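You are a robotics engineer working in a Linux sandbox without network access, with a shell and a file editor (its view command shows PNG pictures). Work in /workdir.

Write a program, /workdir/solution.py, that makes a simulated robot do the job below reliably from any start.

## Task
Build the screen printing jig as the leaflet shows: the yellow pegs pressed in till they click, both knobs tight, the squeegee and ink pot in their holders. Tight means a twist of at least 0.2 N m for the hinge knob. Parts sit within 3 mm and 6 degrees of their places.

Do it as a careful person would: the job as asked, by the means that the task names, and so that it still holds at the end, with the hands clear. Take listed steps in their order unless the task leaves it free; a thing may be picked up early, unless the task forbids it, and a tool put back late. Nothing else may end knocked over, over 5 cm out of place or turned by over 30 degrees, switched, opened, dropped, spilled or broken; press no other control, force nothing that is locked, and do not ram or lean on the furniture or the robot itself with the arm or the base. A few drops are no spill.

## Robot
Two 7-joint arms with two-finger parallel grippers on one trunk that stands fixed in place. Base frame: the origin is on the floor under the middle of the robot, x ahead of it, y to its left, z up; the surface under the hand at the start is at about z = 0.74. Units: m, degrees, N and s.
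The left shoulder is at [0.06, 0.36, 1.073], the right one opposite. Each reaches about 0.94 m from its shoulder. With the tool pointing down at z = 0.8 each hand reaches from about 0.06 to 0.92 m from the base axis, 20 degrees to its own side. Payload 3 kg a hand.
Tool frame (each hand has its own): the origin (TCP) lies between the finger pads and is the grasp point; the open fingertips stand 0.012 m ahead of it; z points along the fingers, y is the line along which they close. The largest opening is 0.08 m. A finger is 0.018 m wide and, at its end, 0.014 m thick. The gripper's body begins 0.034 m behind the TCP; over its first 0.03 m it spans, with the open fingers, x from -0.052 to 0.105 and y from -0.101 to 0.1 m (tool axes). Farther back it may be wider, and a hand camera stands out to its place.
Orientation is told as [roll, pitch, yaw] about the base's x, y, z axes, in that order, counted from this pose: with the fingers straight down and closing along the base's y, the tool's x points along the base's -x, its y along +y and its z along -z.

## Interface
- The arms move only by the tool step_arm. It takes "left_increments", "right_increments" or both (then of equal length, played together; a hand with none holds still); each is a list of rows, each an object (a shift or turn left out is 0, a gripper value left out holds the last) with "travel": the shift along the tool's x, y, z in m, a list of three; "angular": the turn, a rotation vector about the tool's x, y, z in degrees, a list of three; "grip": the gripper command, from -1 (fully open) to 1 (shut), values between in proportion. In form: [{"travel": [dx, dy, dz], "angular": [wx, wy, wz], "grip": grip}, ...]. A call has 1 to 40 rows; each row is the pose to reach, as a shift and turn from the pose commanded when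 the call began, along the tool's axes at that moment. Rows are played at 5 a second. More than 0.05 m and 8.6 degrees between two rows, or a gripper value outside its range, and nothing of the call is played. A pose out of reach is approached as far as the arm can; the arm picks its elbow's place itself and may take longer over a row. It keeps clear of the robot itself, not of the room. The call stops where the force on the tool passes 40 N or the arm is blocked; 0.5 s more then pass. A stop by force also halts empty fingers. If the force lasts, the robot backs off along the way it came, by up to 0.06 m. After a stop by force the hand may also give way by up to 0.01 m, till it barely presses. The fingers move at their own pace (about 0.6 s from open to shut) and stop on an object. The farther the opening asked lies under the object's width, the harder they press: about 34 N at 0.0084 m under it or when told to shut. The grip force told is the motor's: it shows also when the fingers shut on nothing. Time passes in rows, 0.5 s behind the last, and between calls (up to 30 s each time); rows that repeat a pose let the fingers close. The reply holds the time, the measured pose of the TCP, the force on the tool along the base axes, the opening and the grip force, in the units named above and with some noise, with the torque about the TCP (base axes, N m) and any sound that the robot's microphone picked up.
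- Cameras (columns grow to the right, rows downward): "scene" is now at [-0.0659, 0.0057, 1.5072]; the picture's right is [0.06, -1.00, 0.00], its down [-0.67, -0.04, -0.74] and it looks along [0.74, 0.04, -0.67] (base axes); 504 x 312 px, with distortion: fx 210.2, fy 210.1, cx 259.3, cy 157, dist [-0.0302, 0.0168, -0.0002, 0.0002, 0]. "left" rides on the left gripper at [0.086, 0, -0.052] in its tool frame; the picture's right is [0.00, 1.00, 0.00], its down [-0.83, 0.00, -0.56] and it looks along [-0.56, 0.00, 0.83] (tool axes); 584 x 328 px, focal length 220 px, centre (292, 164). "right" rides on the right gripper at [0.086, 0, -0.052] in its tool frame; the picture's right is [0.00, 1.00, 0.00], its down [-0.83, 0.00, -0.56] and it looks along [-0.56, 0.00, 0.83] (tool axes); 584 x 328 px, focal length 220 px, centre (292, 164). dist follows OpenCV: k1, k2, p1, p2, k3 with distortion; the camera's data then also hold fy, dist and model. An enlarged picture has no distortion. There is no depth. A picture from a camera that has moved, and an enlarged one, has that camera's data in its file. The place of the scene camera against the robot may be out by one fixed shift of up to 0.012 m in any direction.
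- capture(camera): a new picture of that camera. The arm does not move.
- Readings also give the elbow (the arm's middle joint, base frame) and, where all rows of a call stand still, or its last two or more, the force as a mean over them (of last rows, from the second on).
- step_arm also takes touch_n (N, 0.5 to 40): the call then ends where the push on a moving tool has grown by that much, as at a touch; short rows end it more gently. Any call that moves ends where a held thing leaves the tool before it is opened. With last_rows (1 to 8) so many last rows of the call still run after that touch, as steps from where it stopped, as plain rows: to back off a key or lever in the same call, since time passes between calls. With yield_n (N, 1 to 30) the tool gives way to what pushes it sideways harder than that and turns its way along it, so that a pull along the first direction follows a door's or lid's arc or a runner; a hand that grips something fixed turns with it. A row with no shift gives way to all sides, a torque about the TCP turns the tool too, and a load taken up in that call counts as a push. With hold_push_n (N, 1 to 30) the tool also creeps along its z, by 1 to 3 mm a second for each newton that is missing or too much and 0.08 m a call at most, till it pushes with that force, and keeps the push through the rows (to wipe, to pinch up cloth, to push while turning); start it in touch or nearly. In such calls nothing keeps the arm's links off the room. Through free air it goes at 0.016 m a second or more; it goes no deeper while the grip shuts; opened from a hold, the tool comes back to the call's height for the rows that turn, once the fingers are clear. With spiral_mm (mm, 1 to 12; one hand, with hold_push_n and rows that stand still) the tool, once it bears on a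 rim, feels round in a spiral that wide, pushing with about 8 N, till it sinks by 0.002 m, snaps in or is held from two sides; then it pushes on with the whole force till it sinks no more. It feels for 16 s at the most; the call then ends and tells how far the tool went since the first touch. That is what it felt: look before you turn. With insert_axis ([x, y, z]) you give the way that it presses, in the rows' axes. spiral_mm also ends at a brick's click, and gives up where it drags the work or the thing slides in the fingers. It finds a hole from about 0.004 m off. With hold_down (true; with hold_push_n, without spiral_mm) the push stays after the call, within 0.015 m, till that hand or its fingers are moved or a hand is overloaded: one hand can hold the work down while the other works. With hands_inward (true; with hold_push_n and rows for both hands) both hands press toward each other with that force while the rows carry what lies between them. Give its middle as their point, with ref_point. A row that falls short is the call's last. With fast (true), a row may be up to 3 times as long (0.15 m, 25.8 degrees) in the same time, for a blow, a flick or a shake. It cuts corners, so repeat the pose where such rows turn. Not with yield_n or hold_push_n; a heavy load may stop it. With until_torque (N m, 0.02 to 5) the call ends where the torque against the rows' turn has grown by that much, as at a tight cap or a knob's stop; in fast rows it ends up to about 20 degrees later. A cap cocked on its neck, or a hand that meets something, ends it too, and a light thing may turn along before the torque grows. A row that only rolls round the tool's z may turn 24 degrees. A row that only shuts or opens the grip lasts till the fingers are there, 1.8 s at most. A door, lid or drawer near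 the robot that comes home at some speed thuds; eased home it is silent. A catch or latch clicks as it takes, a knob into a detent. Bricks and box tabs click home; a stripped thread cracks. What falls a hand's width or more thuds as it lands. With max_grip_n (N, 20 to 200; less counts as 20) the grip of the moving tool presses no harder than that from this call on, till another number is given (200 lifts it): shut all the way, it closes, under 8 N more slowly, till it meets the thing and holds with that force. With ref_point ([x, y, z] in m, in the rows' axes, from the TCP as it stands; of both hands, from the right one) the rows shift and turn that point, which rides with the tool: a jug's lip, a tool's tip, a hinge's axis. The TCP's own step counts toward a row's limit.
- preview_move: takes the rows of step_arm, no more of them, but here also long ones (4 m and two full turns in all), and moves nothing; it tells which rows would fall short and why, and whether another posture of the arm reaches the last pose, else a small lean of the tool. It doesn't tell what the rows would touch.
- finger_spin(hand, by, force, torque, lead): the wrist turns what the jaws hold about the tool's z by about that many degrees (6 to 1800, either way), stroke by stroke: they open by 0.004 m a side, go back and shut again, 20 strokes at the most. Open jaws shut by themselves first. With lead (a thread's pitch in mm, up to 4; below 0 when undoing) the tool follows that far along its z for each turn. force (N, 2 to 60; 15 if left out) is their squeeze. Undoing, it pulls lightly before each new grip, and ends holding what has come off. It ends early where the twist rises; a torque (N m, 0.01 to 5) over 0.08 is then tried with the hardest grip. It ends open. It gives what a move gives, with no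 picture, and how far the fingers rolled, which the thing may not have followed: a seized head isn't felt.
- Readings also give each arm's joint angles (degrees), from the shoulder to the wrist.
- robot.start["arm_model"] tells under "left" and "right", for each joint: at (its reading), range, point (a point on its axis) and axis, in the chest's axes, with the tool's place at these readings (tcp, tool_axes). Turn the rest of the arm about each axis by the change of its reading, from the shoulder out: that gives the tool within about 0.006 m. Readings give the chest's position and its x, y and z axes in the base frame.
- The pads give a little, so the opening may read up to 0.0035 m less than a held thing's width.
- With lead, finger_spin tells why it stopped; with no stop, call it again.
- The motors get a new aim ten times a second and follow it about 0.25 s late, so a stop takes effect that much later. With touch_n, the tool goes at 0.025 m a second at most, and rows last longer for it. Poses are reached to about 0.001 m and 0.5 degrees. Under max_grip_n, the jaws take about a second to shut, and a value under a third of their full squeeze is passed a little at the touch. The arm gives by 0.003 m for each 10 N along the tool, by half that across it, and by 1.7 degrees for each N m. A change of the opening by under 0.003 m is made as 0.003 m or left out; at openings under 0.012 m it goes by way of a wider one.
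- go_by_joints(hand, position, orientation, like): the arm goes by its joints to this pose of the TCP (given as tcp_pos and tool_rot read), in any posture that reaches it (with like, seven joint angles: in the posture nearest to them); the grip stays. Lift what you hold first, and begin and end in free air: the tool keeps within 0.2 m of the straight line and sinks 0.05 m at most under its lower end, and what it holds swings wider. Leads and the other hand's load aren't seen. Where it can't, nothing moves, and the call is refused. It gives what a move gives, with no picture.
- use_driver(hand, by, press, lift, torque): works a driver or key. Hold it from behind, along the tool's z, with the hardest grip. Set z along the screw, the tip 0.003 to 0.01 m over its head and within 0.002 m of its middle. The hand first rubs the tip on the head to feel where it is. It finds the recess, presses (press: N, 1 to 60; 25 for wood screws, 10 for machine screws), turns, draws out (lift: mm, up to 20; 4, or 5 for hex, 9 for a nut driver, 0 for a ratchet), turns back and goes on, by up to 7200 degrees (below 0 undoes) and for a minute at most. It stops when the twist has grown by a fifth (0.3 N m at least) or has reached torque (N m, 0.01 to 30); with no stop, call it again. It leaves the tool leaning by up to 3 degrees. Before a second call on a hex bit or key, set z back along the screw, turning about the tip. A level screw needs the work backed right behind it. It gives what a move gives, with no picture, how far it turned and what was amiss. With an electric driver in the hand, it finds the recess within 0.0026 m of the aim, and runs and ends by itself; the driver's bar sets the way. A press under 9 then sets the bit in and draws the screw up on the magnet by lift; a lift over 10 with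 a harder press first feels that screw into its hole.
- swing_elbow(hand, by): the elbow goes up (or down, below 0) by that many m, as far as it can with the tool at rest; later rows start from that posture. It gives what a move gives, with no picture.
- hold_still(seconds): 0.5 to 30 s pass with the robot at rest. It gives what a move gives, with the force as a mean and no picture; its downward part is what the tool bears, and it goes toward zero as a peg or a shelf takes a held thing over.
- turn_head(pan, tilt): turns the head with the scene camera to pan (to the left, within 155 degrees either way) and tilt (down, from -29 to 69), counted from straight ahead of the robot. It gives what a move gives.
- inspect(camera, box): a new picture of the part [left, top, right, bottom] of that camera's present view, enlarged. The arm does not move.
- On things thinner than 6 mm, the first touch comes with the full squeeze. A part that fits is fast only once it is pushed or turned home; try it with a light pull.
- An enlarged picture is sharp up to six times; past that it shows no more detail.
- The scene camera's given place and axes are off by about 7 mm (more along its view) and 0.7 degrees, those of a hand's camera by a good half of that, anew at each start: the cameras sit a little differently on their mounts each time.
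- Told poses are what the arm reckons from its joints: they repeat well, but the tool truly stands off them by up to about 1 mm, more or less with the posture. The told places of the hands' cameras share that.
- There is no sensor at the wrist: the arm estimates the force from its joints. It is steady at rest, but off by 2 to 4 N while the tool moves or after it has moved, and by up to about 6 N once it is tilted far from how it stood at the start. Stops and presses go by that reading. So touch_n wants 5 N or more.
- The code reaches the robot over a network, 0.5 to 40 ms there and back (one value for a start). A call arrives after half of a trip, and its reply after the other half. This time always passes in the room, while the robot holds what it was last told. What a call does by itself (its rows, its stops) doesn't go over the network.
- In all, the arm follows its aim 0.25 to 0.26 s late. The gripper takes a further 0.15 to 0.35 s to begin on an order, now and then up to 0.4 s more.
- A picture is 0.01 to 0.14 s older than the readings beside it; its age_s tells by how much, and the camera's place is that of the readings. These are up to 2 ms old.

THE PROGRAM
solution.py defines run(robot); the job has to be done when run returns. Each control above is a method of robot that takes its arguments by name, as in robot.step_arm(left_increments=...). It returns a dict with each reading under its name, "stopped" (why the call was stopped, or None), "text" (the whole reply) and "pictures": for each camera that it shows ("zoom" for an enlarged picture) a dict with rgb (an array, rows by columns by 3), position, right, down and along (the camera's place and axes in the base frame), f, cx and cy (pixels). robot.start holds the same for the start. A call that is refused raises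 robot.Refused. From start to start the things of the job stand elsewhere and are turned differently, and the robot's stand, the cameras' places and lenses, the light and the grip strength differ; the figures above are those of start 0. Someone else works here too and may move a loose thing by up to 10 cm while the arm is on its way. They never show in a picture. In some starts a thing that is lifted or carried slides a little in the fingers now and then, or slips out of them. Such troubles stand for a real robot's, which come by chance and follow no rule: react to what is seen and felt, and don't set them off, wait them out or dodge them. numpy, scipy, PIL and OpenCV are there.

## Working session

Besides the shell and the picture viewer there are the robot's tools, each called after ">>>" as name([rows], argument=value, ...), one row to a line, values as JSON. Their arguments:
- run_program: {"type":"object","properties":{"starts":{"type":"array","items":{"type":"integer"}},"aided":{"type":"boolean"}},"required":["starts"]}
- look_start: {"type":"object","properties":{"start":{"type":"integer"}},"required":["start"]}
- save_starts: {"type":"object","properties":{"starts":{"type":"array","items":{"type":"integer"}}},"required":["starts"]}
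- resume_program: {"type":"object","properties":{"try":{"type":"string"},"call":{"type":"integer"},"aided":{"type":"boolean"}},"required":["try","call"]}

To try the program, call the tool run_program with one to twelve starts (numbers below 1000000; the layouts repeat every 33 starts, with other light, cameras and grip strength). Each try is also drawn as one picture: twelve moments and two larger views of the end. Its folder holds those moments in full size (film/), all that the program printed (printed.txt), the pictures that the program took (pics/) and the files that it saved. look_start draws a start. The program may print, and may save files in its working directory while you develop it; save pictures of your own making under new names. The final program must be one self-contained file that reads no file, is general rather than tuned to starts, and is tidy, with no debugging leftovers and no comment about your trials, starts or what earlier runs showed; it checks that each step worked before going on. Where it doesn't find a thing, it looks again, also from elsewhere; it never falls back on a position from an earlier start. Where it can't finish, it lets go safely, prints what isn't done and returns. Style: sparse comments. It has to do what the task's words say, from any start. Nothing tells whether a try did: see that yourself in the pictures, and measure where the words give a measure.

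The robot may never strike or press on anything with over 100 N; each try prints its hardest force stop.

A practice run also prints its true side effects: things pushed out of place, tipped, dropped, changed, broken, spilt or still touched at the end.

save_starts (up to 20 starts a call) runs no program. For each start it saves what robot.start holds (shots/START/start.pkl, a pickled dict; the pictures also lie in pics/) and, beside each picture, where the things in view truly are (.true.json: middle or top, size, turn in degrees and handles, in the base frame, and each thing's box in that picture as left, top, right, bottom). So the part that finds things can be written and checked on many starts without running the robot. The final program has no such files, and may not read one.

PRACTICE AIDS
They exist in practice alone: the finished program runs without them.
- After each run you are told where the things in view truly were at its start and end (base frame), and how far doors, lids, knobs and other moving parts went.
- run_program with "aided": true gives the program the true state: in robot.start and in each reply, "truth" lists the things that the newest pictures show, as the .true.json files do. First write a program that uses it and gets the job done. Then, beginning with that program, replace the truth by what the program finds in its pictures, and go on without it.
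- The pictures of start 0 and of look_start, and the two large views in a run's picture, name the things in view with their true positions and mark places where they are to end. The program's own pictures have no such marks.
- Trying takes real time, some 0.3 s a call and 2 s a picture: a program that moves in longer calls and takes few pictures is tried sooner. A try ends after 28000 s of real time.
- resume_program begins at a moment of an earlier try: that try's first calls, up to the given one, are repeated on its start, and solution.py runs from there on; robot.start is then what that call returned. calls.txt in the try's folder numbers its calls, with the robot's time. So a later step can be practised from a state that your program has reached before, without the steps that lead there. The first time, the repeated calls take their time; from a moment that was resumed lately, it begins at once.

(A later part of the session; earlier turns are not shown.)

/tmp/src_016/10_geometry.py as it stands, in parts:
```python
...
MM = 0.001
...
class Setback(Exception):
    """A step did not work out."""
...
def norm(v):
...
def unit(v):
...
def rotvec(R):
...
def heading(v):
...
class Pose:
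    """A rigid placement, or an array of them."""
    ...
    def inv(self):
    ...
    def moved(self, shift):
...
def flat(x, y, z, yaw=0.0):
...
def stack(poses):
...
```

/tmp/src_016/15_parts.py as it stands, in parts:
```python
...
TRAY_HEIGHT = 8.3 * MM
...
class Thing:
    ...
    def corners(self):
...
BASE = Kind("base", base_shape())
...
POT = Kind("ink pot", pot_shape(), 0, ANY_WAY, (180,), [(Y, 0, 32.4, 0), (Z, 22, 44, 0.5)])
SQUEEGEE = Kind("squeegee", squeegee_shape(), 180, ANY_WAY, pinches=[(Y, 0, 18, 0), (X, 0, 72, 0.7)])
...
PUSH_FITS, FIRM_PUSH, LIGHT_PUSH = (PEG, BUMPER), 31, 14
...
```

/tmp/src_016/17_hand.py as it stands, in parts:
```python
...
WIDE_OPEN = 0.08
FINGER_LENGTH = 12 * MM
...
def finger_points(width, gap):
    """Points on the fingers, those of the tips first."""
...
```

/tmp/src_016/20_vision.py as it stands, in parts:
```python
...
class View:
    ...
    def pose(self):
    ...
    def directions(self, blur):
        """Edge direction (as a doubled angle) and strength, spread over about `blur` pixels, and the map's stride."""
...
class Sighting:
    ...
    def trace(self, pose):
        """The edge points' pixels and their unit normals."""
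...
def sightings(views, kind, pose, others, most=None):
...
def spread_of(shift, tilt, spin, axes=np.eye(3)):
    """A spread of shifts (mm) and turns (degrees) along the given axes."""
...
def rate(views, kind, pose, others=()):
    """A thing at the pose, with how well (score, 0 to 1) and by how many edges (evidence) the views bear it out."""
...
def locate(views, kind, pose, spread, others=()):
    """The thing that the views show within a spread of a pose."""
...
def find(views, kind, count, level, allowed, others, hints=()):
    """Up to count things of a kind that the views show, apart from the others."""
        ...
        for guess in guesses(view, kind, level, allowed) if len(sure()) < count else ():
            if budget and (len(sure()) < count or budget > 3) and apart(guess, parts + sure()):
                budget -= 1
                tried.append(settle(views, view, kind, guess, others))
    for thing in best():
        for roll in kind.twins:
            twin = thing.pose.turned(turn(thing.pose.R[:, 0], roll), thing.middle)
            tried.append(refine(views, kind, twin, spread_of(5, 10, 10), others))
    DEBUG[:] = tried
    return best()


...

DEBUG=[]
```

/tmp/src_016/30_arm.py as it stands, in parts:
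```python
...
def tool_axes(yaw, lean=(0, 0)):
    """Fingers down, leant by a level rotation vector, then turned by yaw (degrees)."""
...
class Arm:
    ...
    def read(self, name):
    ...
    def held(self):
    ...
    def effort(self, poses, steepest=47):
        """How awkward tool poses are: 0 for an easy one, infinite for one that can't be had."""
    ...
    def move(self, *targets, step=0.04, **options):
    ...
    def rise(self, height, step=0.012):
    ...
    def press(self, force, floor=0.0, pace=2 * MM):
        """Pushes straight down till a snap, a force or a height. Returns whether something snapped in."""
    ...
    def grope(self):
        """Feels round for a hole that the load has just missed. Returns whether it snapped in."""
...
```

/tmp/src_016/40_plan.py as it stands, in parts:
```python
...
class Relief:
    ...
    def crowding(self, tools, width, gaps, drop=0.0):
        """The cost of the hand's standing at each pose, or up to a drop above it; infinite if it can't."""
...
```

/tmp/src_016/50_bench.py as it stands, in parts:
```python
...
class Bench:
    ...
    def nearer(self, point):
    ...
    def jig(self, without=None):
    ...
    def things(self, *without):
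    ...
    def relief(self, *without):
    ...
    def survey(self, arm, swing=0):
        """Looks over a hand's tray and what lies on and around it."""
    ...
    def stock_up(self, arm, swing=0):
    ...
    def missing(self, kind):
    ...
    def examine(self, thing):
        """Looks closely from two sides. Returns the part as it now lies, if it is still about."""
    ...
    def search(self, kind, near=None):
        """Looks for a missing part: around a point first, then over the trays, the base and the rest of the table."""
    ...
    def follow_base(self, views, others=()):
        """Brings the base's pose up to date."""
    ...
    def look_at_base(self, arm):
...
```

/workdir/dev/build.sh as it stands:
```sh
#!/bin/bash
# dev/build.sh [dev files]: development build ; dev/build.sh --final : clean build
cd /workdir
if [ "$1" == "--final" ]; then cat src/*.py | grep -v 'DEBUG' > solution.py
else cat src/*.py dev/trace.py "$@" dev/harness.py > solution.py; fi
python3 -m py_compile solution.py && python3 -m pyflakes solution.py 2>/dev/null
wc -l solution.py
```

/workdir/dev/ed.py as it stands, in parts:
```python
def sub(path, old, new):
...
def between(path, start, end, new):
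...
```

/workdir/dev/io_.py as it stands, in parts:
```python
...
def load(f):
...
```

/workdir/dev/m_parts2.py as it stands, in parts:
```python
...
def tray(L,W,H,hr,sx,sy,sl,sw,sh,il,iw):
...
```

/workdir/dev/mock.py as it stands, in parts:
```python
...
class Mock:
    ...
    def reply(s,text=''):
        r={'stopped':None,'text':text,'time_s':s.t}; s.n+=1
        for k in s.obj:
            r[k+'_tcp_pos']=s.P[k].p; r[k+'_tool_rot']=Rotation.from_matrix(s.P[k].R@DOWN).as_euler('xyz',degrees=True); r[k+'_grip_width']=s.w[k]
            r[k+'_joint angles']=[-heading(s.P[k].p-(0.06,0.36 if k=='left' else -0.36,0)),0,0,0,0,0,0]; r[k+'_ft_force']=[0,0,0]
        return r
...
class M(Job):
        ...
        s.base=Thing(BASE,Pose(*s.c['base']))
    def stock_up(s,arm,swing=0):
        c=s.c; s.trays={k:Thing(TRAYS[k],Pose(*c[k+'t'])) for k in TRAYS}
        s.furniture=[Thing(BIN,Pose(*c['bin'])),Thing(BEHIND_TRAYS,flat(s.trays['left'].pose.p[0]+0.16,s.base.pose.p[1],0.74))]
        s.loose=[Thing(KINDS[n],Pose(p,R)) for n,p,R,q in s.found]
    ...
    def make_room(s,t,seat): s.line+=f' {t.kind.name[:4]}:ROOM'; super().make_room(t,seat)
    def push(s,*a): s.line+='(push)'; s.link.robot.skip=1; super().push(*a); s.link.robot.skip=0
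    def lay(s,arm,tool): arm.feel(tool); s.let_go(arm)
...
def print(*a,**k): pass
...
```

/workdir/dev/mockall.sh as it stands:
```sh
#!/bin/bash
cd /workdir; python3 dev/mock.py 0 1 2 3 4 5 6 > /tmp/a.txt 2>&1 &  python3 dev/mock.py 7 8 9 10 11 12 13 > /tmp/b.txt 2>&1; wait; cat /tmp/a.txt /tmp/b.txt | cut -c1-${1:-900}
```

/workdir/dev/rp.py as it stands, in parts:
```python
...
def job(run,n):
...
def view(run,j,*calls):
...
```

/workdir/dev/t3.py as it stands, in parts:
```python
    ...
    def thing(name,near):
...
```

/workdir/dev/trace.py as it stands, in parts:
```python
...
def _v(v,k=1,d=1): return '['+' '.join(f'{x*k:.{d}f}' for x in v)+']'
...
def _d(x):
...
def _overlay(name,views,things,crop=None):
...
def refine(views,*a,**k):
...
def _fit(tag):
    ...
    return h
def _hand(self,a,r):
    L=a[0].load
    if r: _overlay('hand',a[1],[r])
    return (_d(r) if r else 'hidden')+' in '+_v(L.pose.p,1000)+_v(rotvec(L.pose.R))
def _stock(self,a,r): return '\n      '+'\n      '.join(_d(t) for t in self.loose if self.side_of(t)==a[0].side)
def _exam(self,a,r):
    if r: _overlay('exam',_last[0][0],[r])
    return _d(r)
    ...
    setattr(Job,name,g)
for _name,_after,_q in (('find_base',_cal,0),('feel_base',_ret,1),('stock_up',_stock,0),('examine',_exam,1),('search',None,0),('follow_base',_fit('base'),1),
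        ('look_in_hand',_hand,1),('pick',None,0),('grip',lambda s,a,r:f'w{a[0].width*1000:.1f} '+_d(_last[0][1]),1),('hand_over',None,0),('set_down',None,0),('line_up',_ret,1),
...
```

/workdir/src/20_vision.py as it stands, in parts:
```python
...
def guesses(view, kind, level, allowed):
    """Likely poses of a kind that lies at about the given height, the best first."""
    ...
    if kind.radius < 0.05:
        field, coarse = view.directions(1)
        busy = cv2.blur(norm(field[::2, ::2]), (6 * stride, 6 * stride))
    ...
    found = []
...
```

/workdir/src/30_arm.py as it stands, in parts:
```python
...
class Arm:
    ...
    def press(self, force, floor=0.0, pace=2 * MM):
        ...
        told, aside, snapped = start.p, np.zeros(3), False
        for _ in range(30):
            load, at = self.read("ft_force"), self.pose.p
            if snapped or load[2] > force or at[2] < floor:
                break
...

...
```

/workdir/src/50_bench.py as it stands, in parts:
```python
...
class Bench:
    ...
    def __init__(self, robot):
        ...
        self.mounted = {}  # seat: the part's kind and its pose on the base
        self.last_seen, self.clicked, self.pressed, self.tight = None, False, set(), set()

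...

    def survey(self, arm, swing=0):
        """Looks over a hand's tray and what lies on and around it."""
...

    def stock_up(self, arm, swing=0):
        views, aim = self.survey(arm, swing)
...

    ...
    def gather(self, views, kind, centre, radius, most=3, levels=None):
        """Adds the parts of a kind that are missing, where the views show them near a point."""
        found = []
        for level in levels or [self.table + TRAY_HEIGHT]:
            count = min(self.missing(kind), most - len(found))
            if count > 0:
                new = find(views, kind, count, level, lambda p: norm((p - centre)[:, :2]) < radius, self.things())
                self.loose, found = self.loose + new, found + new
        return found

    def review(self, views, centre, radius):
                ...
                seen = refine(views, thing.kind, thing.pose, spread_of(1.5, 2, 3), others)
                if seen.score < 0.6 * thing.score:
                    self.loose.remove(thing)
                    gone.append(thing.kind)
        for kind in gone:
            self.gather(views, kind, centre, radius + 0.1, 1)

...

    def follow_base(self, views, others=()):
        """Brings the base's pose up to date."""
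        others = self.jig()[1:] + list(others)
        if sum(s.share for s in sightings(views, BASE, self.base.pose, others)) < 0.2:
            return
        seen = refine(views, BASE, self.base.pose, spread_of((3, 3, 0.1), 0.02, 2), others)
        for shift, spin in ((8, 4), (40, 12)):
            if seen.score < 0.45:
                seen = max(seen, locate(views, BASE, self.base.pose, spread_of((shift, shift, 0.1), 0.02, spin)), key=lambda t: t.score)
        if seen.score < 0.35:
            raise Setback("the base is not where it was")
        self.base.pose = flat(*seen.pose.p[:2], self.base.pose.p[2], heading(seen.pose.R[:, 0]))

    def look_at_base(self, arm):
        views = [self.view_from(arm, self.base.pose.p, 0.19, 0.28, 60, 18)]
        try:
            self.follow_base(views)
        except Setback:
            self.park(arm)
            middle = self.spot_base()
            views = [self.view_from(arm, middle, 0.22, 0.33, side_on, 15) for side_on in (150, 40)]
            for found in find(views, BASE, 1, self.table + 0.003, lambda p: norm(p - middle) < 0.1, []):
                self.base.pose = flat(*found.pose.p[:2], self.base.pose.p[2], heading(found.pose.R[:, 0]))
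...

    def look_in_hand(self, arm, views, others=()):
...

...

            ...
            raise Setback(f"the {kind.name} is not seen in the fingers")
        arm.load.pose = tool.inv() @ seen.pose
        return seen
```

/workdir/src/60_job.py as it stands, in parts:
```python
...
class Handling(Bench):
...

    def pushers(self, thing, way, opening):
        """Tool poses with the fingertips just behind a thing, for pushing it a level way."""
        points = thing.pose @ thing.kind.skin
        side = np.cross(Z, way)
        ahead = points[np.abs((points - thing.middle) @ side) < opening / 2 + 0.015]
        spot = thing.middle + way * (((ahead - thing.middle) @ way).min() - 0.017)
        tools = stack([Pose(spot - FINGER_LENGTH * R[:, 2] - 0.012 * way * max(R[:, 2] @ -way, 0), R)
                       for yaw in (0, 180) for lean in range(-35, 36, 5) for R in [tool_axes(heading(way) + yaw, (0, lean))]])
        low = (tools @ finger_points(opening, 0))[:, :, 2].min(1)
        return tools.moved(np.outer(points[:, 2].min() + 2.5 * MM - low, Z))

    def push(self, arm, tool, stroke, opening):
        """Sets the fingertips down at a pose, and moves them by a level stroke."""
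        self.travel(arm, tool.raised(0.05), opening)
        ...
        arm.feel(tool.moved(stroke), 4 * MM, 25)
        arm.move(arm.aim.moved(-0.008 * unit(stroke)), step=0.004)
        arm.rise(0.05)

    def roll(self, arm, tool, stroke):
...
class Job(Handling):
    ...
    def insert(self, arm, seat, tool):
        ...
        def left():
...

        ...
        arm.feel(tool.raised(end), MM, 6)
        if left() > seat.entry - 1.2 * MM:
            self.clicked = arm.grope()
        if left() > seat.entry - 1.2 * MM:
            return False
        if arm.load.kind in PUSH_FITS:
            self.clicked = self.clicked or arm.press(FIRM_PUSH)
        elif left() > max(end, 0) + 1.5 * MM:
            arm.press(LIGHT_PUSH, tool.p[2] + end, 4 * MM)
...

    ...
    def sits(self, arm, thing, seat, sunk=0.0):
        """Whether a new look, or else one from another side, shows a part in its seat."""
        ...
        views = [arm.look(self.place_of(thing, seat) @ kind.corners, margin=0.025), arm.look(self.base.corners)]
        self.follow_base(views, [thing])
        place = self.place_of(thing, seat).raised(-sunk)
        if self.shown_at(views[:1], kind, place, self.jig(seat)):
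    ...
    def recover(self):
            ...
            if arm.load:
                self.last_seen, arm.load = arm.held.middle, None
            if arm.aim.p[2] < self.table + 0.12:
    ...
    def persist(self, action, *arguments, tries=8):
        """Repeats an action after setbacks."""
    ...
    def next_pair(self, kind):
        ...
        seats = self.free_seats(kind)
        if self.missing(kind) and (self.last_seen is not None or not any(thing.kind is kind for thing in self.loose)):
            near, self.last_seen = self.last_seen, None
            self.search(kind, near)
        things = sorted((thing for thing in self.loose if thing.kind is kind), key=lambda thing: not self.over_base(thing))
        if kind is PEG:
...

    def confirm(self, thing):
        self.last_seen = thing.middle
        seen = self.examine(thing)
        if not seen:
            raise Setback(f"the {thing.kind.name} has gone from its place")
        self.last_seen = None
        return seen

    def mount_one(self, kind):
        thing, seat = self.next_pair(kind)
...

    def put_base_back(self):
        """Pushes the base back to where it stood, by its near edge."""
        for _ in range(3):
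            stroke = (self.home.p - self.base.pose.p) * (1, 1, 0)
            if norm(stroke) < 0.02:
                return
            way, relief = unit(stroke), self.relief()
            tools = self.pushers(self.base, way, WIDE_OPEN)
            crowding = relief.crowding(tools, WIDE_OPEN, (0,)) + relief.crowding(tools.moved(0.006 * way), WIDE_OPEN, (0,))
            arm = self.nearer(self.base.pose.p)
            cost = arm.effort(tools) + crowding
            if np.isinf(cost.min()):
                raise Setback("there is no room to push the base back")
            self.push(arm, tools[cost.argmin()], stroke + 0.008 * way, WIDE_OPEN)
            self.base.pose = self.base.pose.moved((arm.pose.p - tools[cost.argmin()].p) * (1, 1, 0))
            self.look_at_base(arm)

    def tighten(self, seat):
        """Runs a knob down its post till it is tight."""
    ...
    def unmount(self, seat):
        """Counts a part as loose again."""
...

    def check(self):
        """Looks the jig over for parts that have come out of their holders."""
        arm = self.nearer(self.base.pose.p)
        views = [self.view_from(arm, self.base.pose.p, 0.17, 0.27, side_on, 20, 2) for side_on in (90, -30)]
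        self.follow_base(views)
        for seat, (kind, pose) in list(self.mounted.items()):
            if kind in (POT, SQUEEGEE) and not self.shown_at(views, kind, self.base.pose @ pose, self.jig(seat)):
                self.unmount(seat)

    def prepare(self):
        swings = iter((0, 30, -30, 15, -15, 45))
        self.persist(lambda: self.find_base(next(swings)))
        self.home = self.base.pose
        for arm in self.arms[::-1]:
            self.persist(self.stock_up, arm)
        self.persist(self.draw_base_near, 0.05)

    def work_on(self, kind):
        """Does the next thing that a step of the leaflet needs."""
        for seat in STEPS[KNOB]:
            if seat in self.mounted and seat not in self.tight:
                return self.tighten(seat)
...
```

View /tmp/m.jpg

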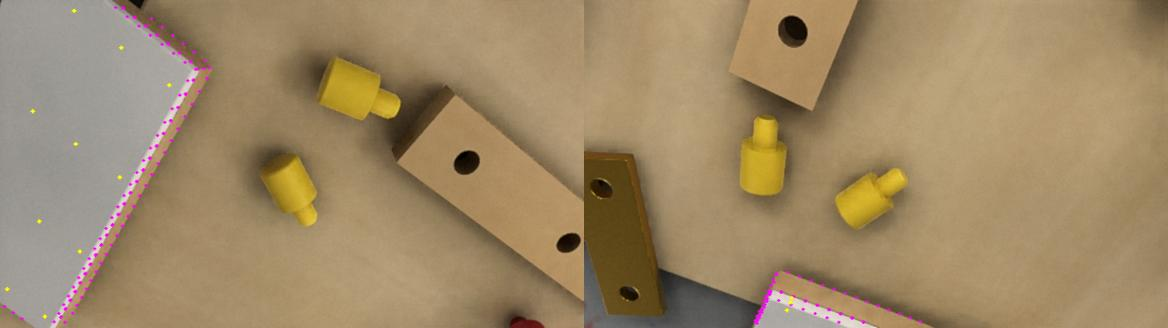

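```bash
cd /workdir && grep -n "TROUBLES =" -B6 -A2 src/10_geometry.py; cat > /tmp/a.py <<'EOF'
exec(open('dev/rp.py').read())
for run,n in (('016_start0',600),('016_start6',558),('016_start7',760),('016_start12',675),('016_start4',618)):
    j=job(run,n); stroke=(j.home.p-j.base.pose.p)*(1,1,0); way=unit(stroke); relief=j.relief(); arm=j.nearer(j.base.pose.p)
    for op in (0.08,0.05,0.0):
        tools=j.pushers(j.base,way,op)
        cr=relief.crowding(tools,op,(0,))+relief.crowding(tools.moved(0.006*way),op,(0,))
        print(run,op,'crowd',cr.round(1),'\n      eff',arm.effort(tools).round(1) if op==0.08 else '')
EOF
python3 /tmp/a.py | cut -c1-250
```

```text
13-
14-
15-class Setback(Exception):
16-    """A step did not work out."""
17-
18-
19:TROUBLES = Setback, ValueError, IndexError, cv2.error  # the last three come from a fit that has nothing to go on
20-
21-
016_start0 0.08 crowd [0.2 inf inf inf inf inf inf inf inf inf inf inf inf inf inf inf inf inf inf inf inf inf inf inf inf inf inf inf inf 0. ] 
      eff [1.2 0.9 0.6 0.4 0.3 0.1 0.1 0.  0.1 0.1 0.3 0.4 0.6 0.9 1.2 1.2 0.9 0.7 0.4 0.3 0.1 0.1 0.1 0.1 0.1 0.3 0.4 0.7 0.9 1.2]
016_start0 0.05 crowd [0.2 0.5 inf inf inf inf inf inf inf inf inf inf inf inf inf inf inf inf inf inf inf inf inf inf inf inf inf inf 0.5 0. ] 
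      eff 
016_start0 0.0 crowd [0.2 0.5 0.5 inf inf inf inf inf inf inf inf inf inf inf inf inf inf inf inf inf inf inf inf inf inf inf inf 0.5 0.5 0. ] 
      eff 
016_start6 0.08 crowd [0.2 0.5 inf inf inf inf inf inf inf inf inf inf inf inf inf inf inf inf inf inf inf inf inf inf inf inf inf inf 0.5 0. ] 
      eff [1.2 0.9 0.6 0.4 0.3 0.1 0.1 0.  0.1 0.1 0.3 0.4 0.6 0.9 1.2 1.2 0.9 0.7 0.4 0.3 0.1 0.1 0.1 0.1 0.1 0.3 0.4 0.7 0.9 1.2]
016_start6 0.05 crowd [0.2 0.5 inf inf inf inf inf inf inf inf inf inf inf inf inf inf inf inf inf inf inf inf inf inf inf inf inf inf 0.5 0. ] 
      eff 
016_start6 0.0 crowd [0.2 0.5 0.5 inf inf inf inf inf inf inf inf inf inf inf inf inf inf inf inf inf inf inf inf inf inf inf inf 0.5 0.5 0. ] 
      eff 
016_start7 0.08 crowd [0.2 inf inf inf inf inf inf inf inf inf inf inf inf inf inf inf inf inf inf inf inf inf inf inf inf inf inf inf inf 0. ] 
      eff [1.2 0.9 0.6 0.4 0.3 0.1 0.1 0.  0.1 0.1 0.3 0.4 0.6 0.9 1.2 1.3 1.  0.7 0.5 0.3 0.2 0.1 0.1 0.1 0.2 0.3 0.5 0.7 1.  1.3]
016_start7 0.05 crowd [0.2 0.5 inf inf inf inf inf inf inf inf inf inf inf inf inf inf inf inf inf inf inf inf inf inf inf inf inf inf 0.5 0. ] 
      eff 
016_start7 0.0 crowd [0.2 0.5 inf inf inf inf inf inf inf inf inf inf inf inf inf inf inf inf inf inf inf inf inf inf inf inf inf inf 0.5 0. ] 
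      eff 
016_start12 0.08 crowd [0.2 0.5 inf inf inf inf inf inf inf inf inf inf inf inf inf inf inf inf inf inf inf inf inf inf inf inf inf inf 0.5 0. ] 
      eff [1.2 0.9 0.6 0.4 0.3 0.1 0.1 0.  0.1 0.1 0.3 0.4 0.6 0.9 1.2 1.2 0.9 0.7 0.4 0.3 0.2 0.1 0.1 0.1 0.2 0.3 0.4 0.7 0.9 1.2]
016_start12 0.05 crowd [0.2 0.5 inf inf inf inf inf inf inf inf inf inf inf inf inf inf inf inf inf inf inf inf inf inf inf inf inf inf 0.5 0. ] 
      eff 
016_start12 0.0 crowd [0.2 inf inf inf inf inf inf inf inf inf inf inf inf inf inf inf inf inf inf inf inf inf inf inf inf inf inf inf inf 0. ] 
      eff 
016_start4 0.08 crowd [0.2 0.5 inf inf inf inf inf inf inf inf inf inf inf inf inf inf inf inf inf inf inf inf inf inf inf inf inf inf 0.5 0. ] 
      eff [1.2 0.9 0.6 0.4 0.3 0.1 0.1 0.  0.1 0.1 0.3 0.4 0.6 0.9 1.2 1.3 1.  0.7 0.5 0.3 0.2 0.2 0.1 0.1 0.2 0.3 0.5 0.7 1.  1.3]
016_start4 0.05 crowd [0.2 0.5 inf inf inf inf inf inf inf inf inf inf inf inf inf inf inf inf inf inf inf inf inf inf inf inf inf inf 0.5 0. ] 
      eff 
016_start4 0.0 crowd [0.2 0.5 inf inf inf inf inf inf inf inf inf inf inf inf inf inf inf inf inf inf inf inf inf inf inf inf inf inf 0.5 0. ] 
      eff 
```

```bash
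cd /workdir && cat dev/ed.py && cat > /tmp/e.py <<'EOF'
exec(open('dev/ed.py').read())
between(J,'    def pushers(','    def push(self','''    def pushers(self, thing, way, opening):
        """Tool poses with the fingertips just behind a thing, for pushing it a level way without wedging it down."""
        points = thing.pose @ thing.kind.skin
        ahead = points[np.abs((points - thing.middle) @ np.cross(Z, way)) < opening / 2 + 0.015]
        rear, low = (ahead @ way).min(), points[:, 2].min() + 2.5 * MM
        top = ahead[ahead @ way < rear + 4 * MM, 2].max()
        spot = thing.middle + way * (rear - thing.middle @ way - 0.017)
        axes = [tool_axes(heading(way) + yaw, (0, lean)) for yaw in (0, 180) for lean in range(-20, 21, 5)]
        tools = stack([Pose(spot - FINGER_LENGTH * R[:, 2] - 0.012 * way * max(R[:, 2] @ -way, 0), R)
                       for R in axes if 0.018 * (R[:, 2] @ way) < max(top - low - MM, MM)])
        return tools.moved(np.outer(low - (tools @ finger_points(opening, 0))[:, :, 2].min(1), Z))

''')
between(J,'    def put_base_back(','    def tighten(','''    def put_base_back(self):
        """Pushes the base back to where it stood, by its near edge."""
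        stroke = (self.home.p - self.base.pose.p) * (1, 1, 0)
        if norm(stroke) < 0.02:
            return
        way, arm = unit(stroke), self.nearer(self.base.pose.p)
        tools = self.pushers(self.base, way, WIDE_OPEN)
        cost = (arm.effort(tools) + self.relief().crowding(tools, WIDE_OPEN, (0,))
                + self.relief(self.base).crowding(tools.moved(0.008 * way), WIDE_OPEN, (0,)))
        if np.isinf(cost.min()):
            raise Setback("there is no room to push the base back")
        moved = self.push(arm, tools[cost.argmin()], stroke + 0.01 * way, WIDE_OPEN)
        self.base.pose = self.base.pose.moved(max(moved @ way - 0.008, 0) * way)
        self.look_at_base(arm)
        if norm(self.home.p - self.base.pose.p) > 0.02:
            raise Setback("the base is not back in its place")

''')
sub(J,'''        """Sets the fingertips down at a pose, and moves them by a level stroke."""''','''        """Sets the fingertips down at a pose, and moves them by a level stroke. Returns how far they went."""''')
sub(J,'''        arm.move(arm.aim.moved(-0.008 * unit(stroke)), step=0.004)
        arm.rise(0.05)
''','''        moved = arm.pose.p - tool.p
        arm.move(arm.aim.moved(-0.008 * unit(stroke)), step=0.004)
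        arm.rise(0.05)
        return moved
''')
between(J,'    def check(self)','    def prepare(','''    def check(self):
        """Looks the jig over for parts that have come out of their holders."""
        arm = self.nearer(self.base.pose.p)
        self.look_at_base(arm)
        for seat, (kind, pose) in list(self.mounted.items()):
            if kind in (POT, SQUEEGEE) and not self.sits(arm, Thing(kind, self.base.pose @ pose), seat):
                self.unmount(seat)

''')
sub(J,'self.follow_base(views, [thing])\n        place','self.follow_base(views)\n        place')
sub(J,'''        if left() > seat.entry - 1.2 * MM:
            self.clicked = arm.grope()
        if left() > seat.entry - 1.2 * MM:
            return False
        if arm.load.kind in PUSH_FITS:
            self.clicked = self.clicked or arm.press(FIRM_PUSH)
''','''        if left() > seat.entry - 1.4 * MM:
            self.clicked = arm.grope()
        if left() > seat.entry - 1.2 * MM:
            return False
        if arm.load.kind in PUSH_FITS:
            self.clicked = self.clicked or arm.press(min(FIRM_PUSH, 0.8 * arm.read("finger_force")), tool.p[2] - 3 * MM)
''')
sub(A,'if snapped or load[2] > force or at[2] < floor:','if snapped or load[2] > force or at[2] < floor or count and self.hindered:')
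sub(A,'''        for _ in range(30):
            load, at''','''        for count in range(30):
            load, at''')
between(B,'    def follow_base(','    def look_at_base(','''    def follow_base(self, views, others=()):
        """Brings the base's pose up to date."""
        def hiding(pose):
            return [Thing(kind, pose @ own) for kind, own in self.mounted.values()] + self.loose + list(others)

        def fit(pose):
            return refine(views, BASE, pose, spread_of((3, 3, 0.1), 0.02, 2), hiding(pose))

        before = self.base.pose
        if sum(s.share for s in sightings(views, BASE, before, hiding(before))) < 0.2:
            return
        seen = fit(before)
        for shift, spin, doubt in ((8, 4, 0.6), (40, 12, 0.45)):
            if seen.score < doubt:
                moved = fit(locate(views, BASE, before, spread_of((shift, shift, 0.1), 0.02, spin), hiding(before)).pose)
                seen = moved if moved.score > seen.score + 0.05 else seen
        if seen.score < 0.4:
            raise Setback("the base is not where it was")
        self.base.pose = flat(*seen.pose.p[:2], before.p[2], heading(seen.pose.R[:, 0]))
        return seen

''')
sub(B,'''                if seen.score < 0.6 * thing.score:
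                    self.loose.remove(thing)
                    gone.append(thing.kind)
''','''                if seen.score < 0.35:
                    self.loose.remove(thing)
                    self.last_seen[thing.kind] = thing.middle
                    gone.append(thing.kind)
''')
sub(B,'''        found = []
        for level in levels or [self.table + TRAY_HEIGHT]:
            count = min(self.missing(kind), most - len(found))
            if count > 0:
                new = find(views, kind, count, level, lambda p: norm((p - centre)[:, :2]) < radius, self.things())
                self.loose, found = self.loose + new, found + new
        return found
''','''        def allowed(points):
            return (norm((points - centre)[:, :2]) < radius) & (points[:, 0] < back)

        back, found = max(tray.corners[:, 0].max() for tray in self.trays.values()) + 0.02, []
        for level in levels or [self.table + TRAY_HEIGHT]:
            count = min(self.missing(kind), most - len(found))
            if count > 0:
                new = find(views, kind, count, level, allowed, self.things())
                self.loose, found = self.loose + new, found + new
        if found and not self.missing(kind):
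            self.last_seen.pop(kind, None)
''')
sub(B,'self.last_seen, self.clicked, self.pressed, self.tight = None, False, set(), set()','''self.last_seen = {}  # kind: where a part that is missing was last
        self.clicked, self.pressed, self.tight = False, set(), set()''')
sub(J,'self.last_seen, arm.load = arm.held.middle, None','self.last_seen[arm.load.kind], arm.load = arm.held.middle, None')
sub(J,'''        if self.missing(kind) and (self.last_seen is not None or not any(thing.kind is kind for thing in self.loose)):
            near, self.last_seen = self.last_seen, None
            self.search(kind, near)
''','''        if self.missing(kind) and (kind in self.last_seen or not any(thing.kind is kind for thing in self.loose)):
            self.search(kind, self.last_seen.pop(kind, None))
''')
between(J,'    def confirm(','    def mount_one(','''    def confirm(self, thing):
        seen = self.examine(thing)
        if not seen:
            self.last_seen[thing.kind] = thing.middle
            raise Setback(f"the {thing.kind.name} has gone from its place")
        return seen

''')
sub(V,'field, coarse = view.directions(1)','field = view.directions(1)[0]')
sub(B,'''    def survey(self, arm, swing=0):''','''    def survey(self, arm, swing):''')
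sub(B,'''    def stock_up(self, arm, swing=0):''','''    def stock_up(self, arm, swing):''')
between(J,'    def prepare(','    def work_on(','''    def prepare(self):
        def from_changing_sides(action, *arguments):
            swings = iter((0, 30, -30, 15, -15, 45, -45, 0))
            self.persist(lambda: action(*arguments, next(swings)))

        from_changing_sides(self.find_base)
        self.home = self.base.pose
        for arm in self.arms[::-1]:
            from_changing_sides(self.stock_up, arm)
        self.persist(self.draw_base_near, 0.05)

''')
EOF
python3 /tmp/e.py && grep -n "last_seen" src/*.py && grep -n "gather(" src/*.py
```

```text
def sub(path, old, new):
    s=open(path).read()
    assert s.count(old)==1, (path, old, s.count(old))
    open(path,'w').write(s.replace(old,new))
def between(path, start, end, new):
    s=open(path).read()
    assert s.count(start)==1, (path, start, s.count(start))
    i=s.index(start); j=s.index(end,i+len(start)) if end else len(s)
    open(path,'w').write(s[:i]+new+s[j:])
G,P,H,V,A,L,B,J=['src/'+f+'.py' for f in '10_geometry 15_parts 17_hand 20_vision 30_arm 40_plan 50_bench 60_job'.split()]
src/50_bench.py:14:        self.last_seen = {}  # kind: where a part that is missing was last
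src/50_bench.py:164:            self.last_seen.pop(kind, None)
src/50_bench.py:175:                    self.last_seen[thing.kind] = thing.middle
src/60_job.py:373:                self.last_seen[arm.load.kind], arm.load = arm.held.middle, None
src/60_job.py:401:        if self.missing(kind) and (kind in self.last_seen or not any(thing.kind is kind for thing in self.loose)):
src/60_job.py:402:            self.search(kind, self.last_seen.pop(kind, None))
src/60_job.py:424:            self.last_seen[thing.kind] = thing.middle
src/50_bench.py:143:            self.gather(views, kind, aim, 0.31, STOCK[arm.side].count(kind) - known.count(kind))
src/50_bench.py:152:    def gather(self, views, kind, centre, radius, most=3, levels=None):
src/50_bench.py:178:            self.gather(views, kind, centre, radius + 0.1, 1)
src/50_bench.py:224:            self.gather(views, kind, point, 0.24, 1, self.levels(point))
```

```bash
cd /workdir && cat > /tmp/e.py <<'EOF'
exec(open('dev/ed.py').read())
sub(B,'''heading(seen.pose.R[:, 0]))
        return seen
''','''heading(seen.pose.R[:, 0]))
''')
sub(B,'''        arm.load.pose = tool.inv() @ seen.pose
        return seen
''','''        arm.load.pose = tool.inv() @ seen.pose
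''')
sub(V,'    DEBUG[:] = tried\n','')
s=open(V).read(); i=s.index('\nDEBUG=[]'); open(V,'w').write(s[:i])
T='dev/trace.py'
between(T,'def _hand(','def _stock(','''def _hand(self,a,r):
    L=a[0].load; r=rate(a[1],L.kind,a[0].held.pose,*a[2:])
    if r.score: _overlay('hand',a[1],[r])
    return (_d(r) if r.score else 'hidden')+' in '+_v(L.pose.p,1000)+_v(rotvec(L.pose.R))
def _base(self,a,r):
    t=rate(a[0],BASE,self.base.pose,self.jig()[1:]+self.loose+list(*a[1:])); _overlay('base',a[0],[t]); return _d(t)
''')
sub(T,"('follow_base',_fit('base'),1)","('follow_base',_base,1)")
M='dev/mock.py'
sub(M,"super().push(*a); s.link.robot.skip=0","r=super().push(*a); s.link.robot.skip=0; return r")
sub(M,"r[k+'_ft_force']=[0,0,0]","r[k+'_ft_force']=[0,0,0]; r[k+'_finger_force']=34")
sub(M,"def stock_up(s,arm,swing=0)","def stock_up(s,arm,swing)")
EOF
python3 /tmp/e.py; tail -c 200 src/20_vision.py; grep -l DEBUG dev/*.py; cat dev/mockall.sh; bash dev/mockall.sh 2>&1 | cut -c1-330
```

```text
 flat(*pose.p, heading(pose.R[:, 0]))
    for softness in (5, 2, 0.5, 0.3):
        pose = adjust(BASE, pose, matches, level, spread_of((20, 20, doubt), 0.05, 5), softness * MM, arms)
    return pose
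dev/o_find.py
#!/bin/bash
cd /workdir; python3 dev/mock.py 0 1 2 3 4 5 6 > /tmp/a.txt 2>&1 &  python3 dev/mock.py 7 8 9 10 11 12 13 > /tmp/b.txt 2>&1; wait; cat /tmp/a.txt /tmp/b.txt | cut -c1-${1:-900}
0 1036s/303/cpu43/167MB  pull65 peg:R peg:RD6w14 peg:RH4w7 peg:RD9w24 peg:RH4w7 bump:R plat:R shim:L shim:R bloc:L bloc:R scre:L keep:L keep:R knob:L knob:R ink :L sque:RH3w72(push) ['r load hits tray@pick<work_on', 'l load hits leaflet@pick<work_on']
1 1058s/310/cpu32/187MB  pull65 peg:R peg:RH4w7 peg:RD8w14 peg:RH4w7 bump:R plat:ROOM(push) plat:R shim:LD7w66 shim:R shim:L bloc:L bloc:R scre:L keep:L keep:R knob:L knob:R ink :L sque:RH4w72(push) ['r load hits tray@pick<work_on']
2 932s/259/cpu15/187MB  pull45 peg:R peg:R peg:RH4w7 bump:R plat:R shim:L shim:R bloc:L bloc:R scre:L keep:L keep:R knob:L knob:R ink :L sque:R(push) ['r load hits tray@pick<work_on']
3 1092s/322/cpu58/187MB  pull75 peg:RH4w7 peg:RH4w7 peg:RD8w24 peg:LH4w7 bump:R plat:R shim:LD7w66 shim:R shim:LH4w66 bloc:L bloc:R scre:L keep:L keep:R knob:L knob:R ink :L sque:RH6w72(push) ['r load hits leaflet@pick<work_on']
4 1074s/315/cpu42/189MB  pull70 peg:R peg:RH4w7 peg:RD7w24 peg:RH4w7 bump:R pull35 plat:R5w56 shim:L5w66 shim:R bloc:L bloc:R scre:L keep:L keep:R knob:R knob:R ink :R sque:RD8w72 sque:LH3w72(push) ['r load hits tray@pick<work_on']
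5 1091s/324/cpu48/211MB  pull70 peg:R peg:RD7w14 peg:RH4w7 peg:ROOM(roll) peg:RD8w24 peg:RH4w7 bump:RD6w16 bump:RH4w7 plat:R shim:L shim:R bloc:L bloc:R scre:L keep:L keep:R knob:L knob:R ink :L sque:R4w72(push) ['r load hits tray@pick<work_on', 'r hand hits peg@roll<make_room<work_on']
6 979s/281/cpu21/211MB  pull70 peg:R peg:RH5w7 peg:RD7w24 peg:RH4w7 bump:R plat:R shim:L shim:R bloc:L bloc:R scre:L keep:L keep:R knob:L knob:R ink :R sque:R(push) ['r load hits tray@pick<work_on']
7 1062s/312/cpu40/171MB  pull80 peg:RH4w7 peg:RD6w14 peg:RH4w7 peg:RD6w14 peg:RH4w7 bump:R pull25 plat:R shim:L shim:R bloc:L bloc:R scre:L keep:R keep:R knob:R knob:R ink :R sque:R3w72(push) 
8 1053s/307/cpu41/205MB  pull80 peg:R peg:RD7w14 peg:RH4w7 peg:ROOM(roll) peg:RD8w24 peg:LH4w7 bump:R pull35 plat:R shim:L shim:R bloc:L bloc:R scre:L keep:L keep:R knob:L knob:R ink :L sque:R(push) ['r load hits tray@pick<work_on', 'r hand hits peg@roll<make_room<work_on']
9 1049s/303/cpu30/205MB  pull75 peg:RH4w7 peg:RD6w14 peg:RH4w7 peg:RD8w24 peg:RH4w7 bump:R plat:R shim:L shim:R bloc:L bloc:R scre:L keep:L keep:R knob:R knob:R ink :L sque:R(push) 
10 1058s/316/cpu45/205MB  pull70 peg:RD6w14 peg:RH4w7 peg:RD8w14 peg:RH4w7 peg:RD9w24 peg:RH4w7 bump:R plat:R shim:L shim:R bloc:L bloc:R scre:L keep:L keep:R knob:L knob:R ink :L sque:R(push) 
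11 1035s/303/cpu38/205MB  pull70 peg:R peg:RD8w24 peg:RH4w7 peg:RD9w24 peg:RH4w7 bump:R plat:R shim:L shim:R bloc:L bloc:R scre:L keep:L keep:R knob:L knob:R ink :L sque:RH5w72(push) ['r load hits tray@pick<work_on']
12 1081s/317/cpu29/210MB  pull70 peg:RH4w7 peg:RH5w7 peg:ROOM(roll) peg:RD11w14 peg:RH4w7 bump:R plat:RD6w56 plat:R shim:L shim:R bloc:L bloc:R scre:L keep:L keep:R knob:L knob:R ink :L sque:R(push) ['r hand hits peg@roll<make_room<work_on', 'r load hits tray@pick<work_on']
13 1023s/300/cpu26/210MB  pull70 peg:RH4w7 peg:RH4w7 peg:RD7w14 peg:RH4w7 bump:R plat:R shim:L4w66 shim:R bloc:L bloc:R scre:L keep:L keep:R knob:L knob:R ink :L sque:RH4w72(push) 
```

```bash
cd /workdir && dev/build.sh && rm -rf /tmp/src_017 && cp -r src /tmp/src_017
```

```text
2448 solution.py
```

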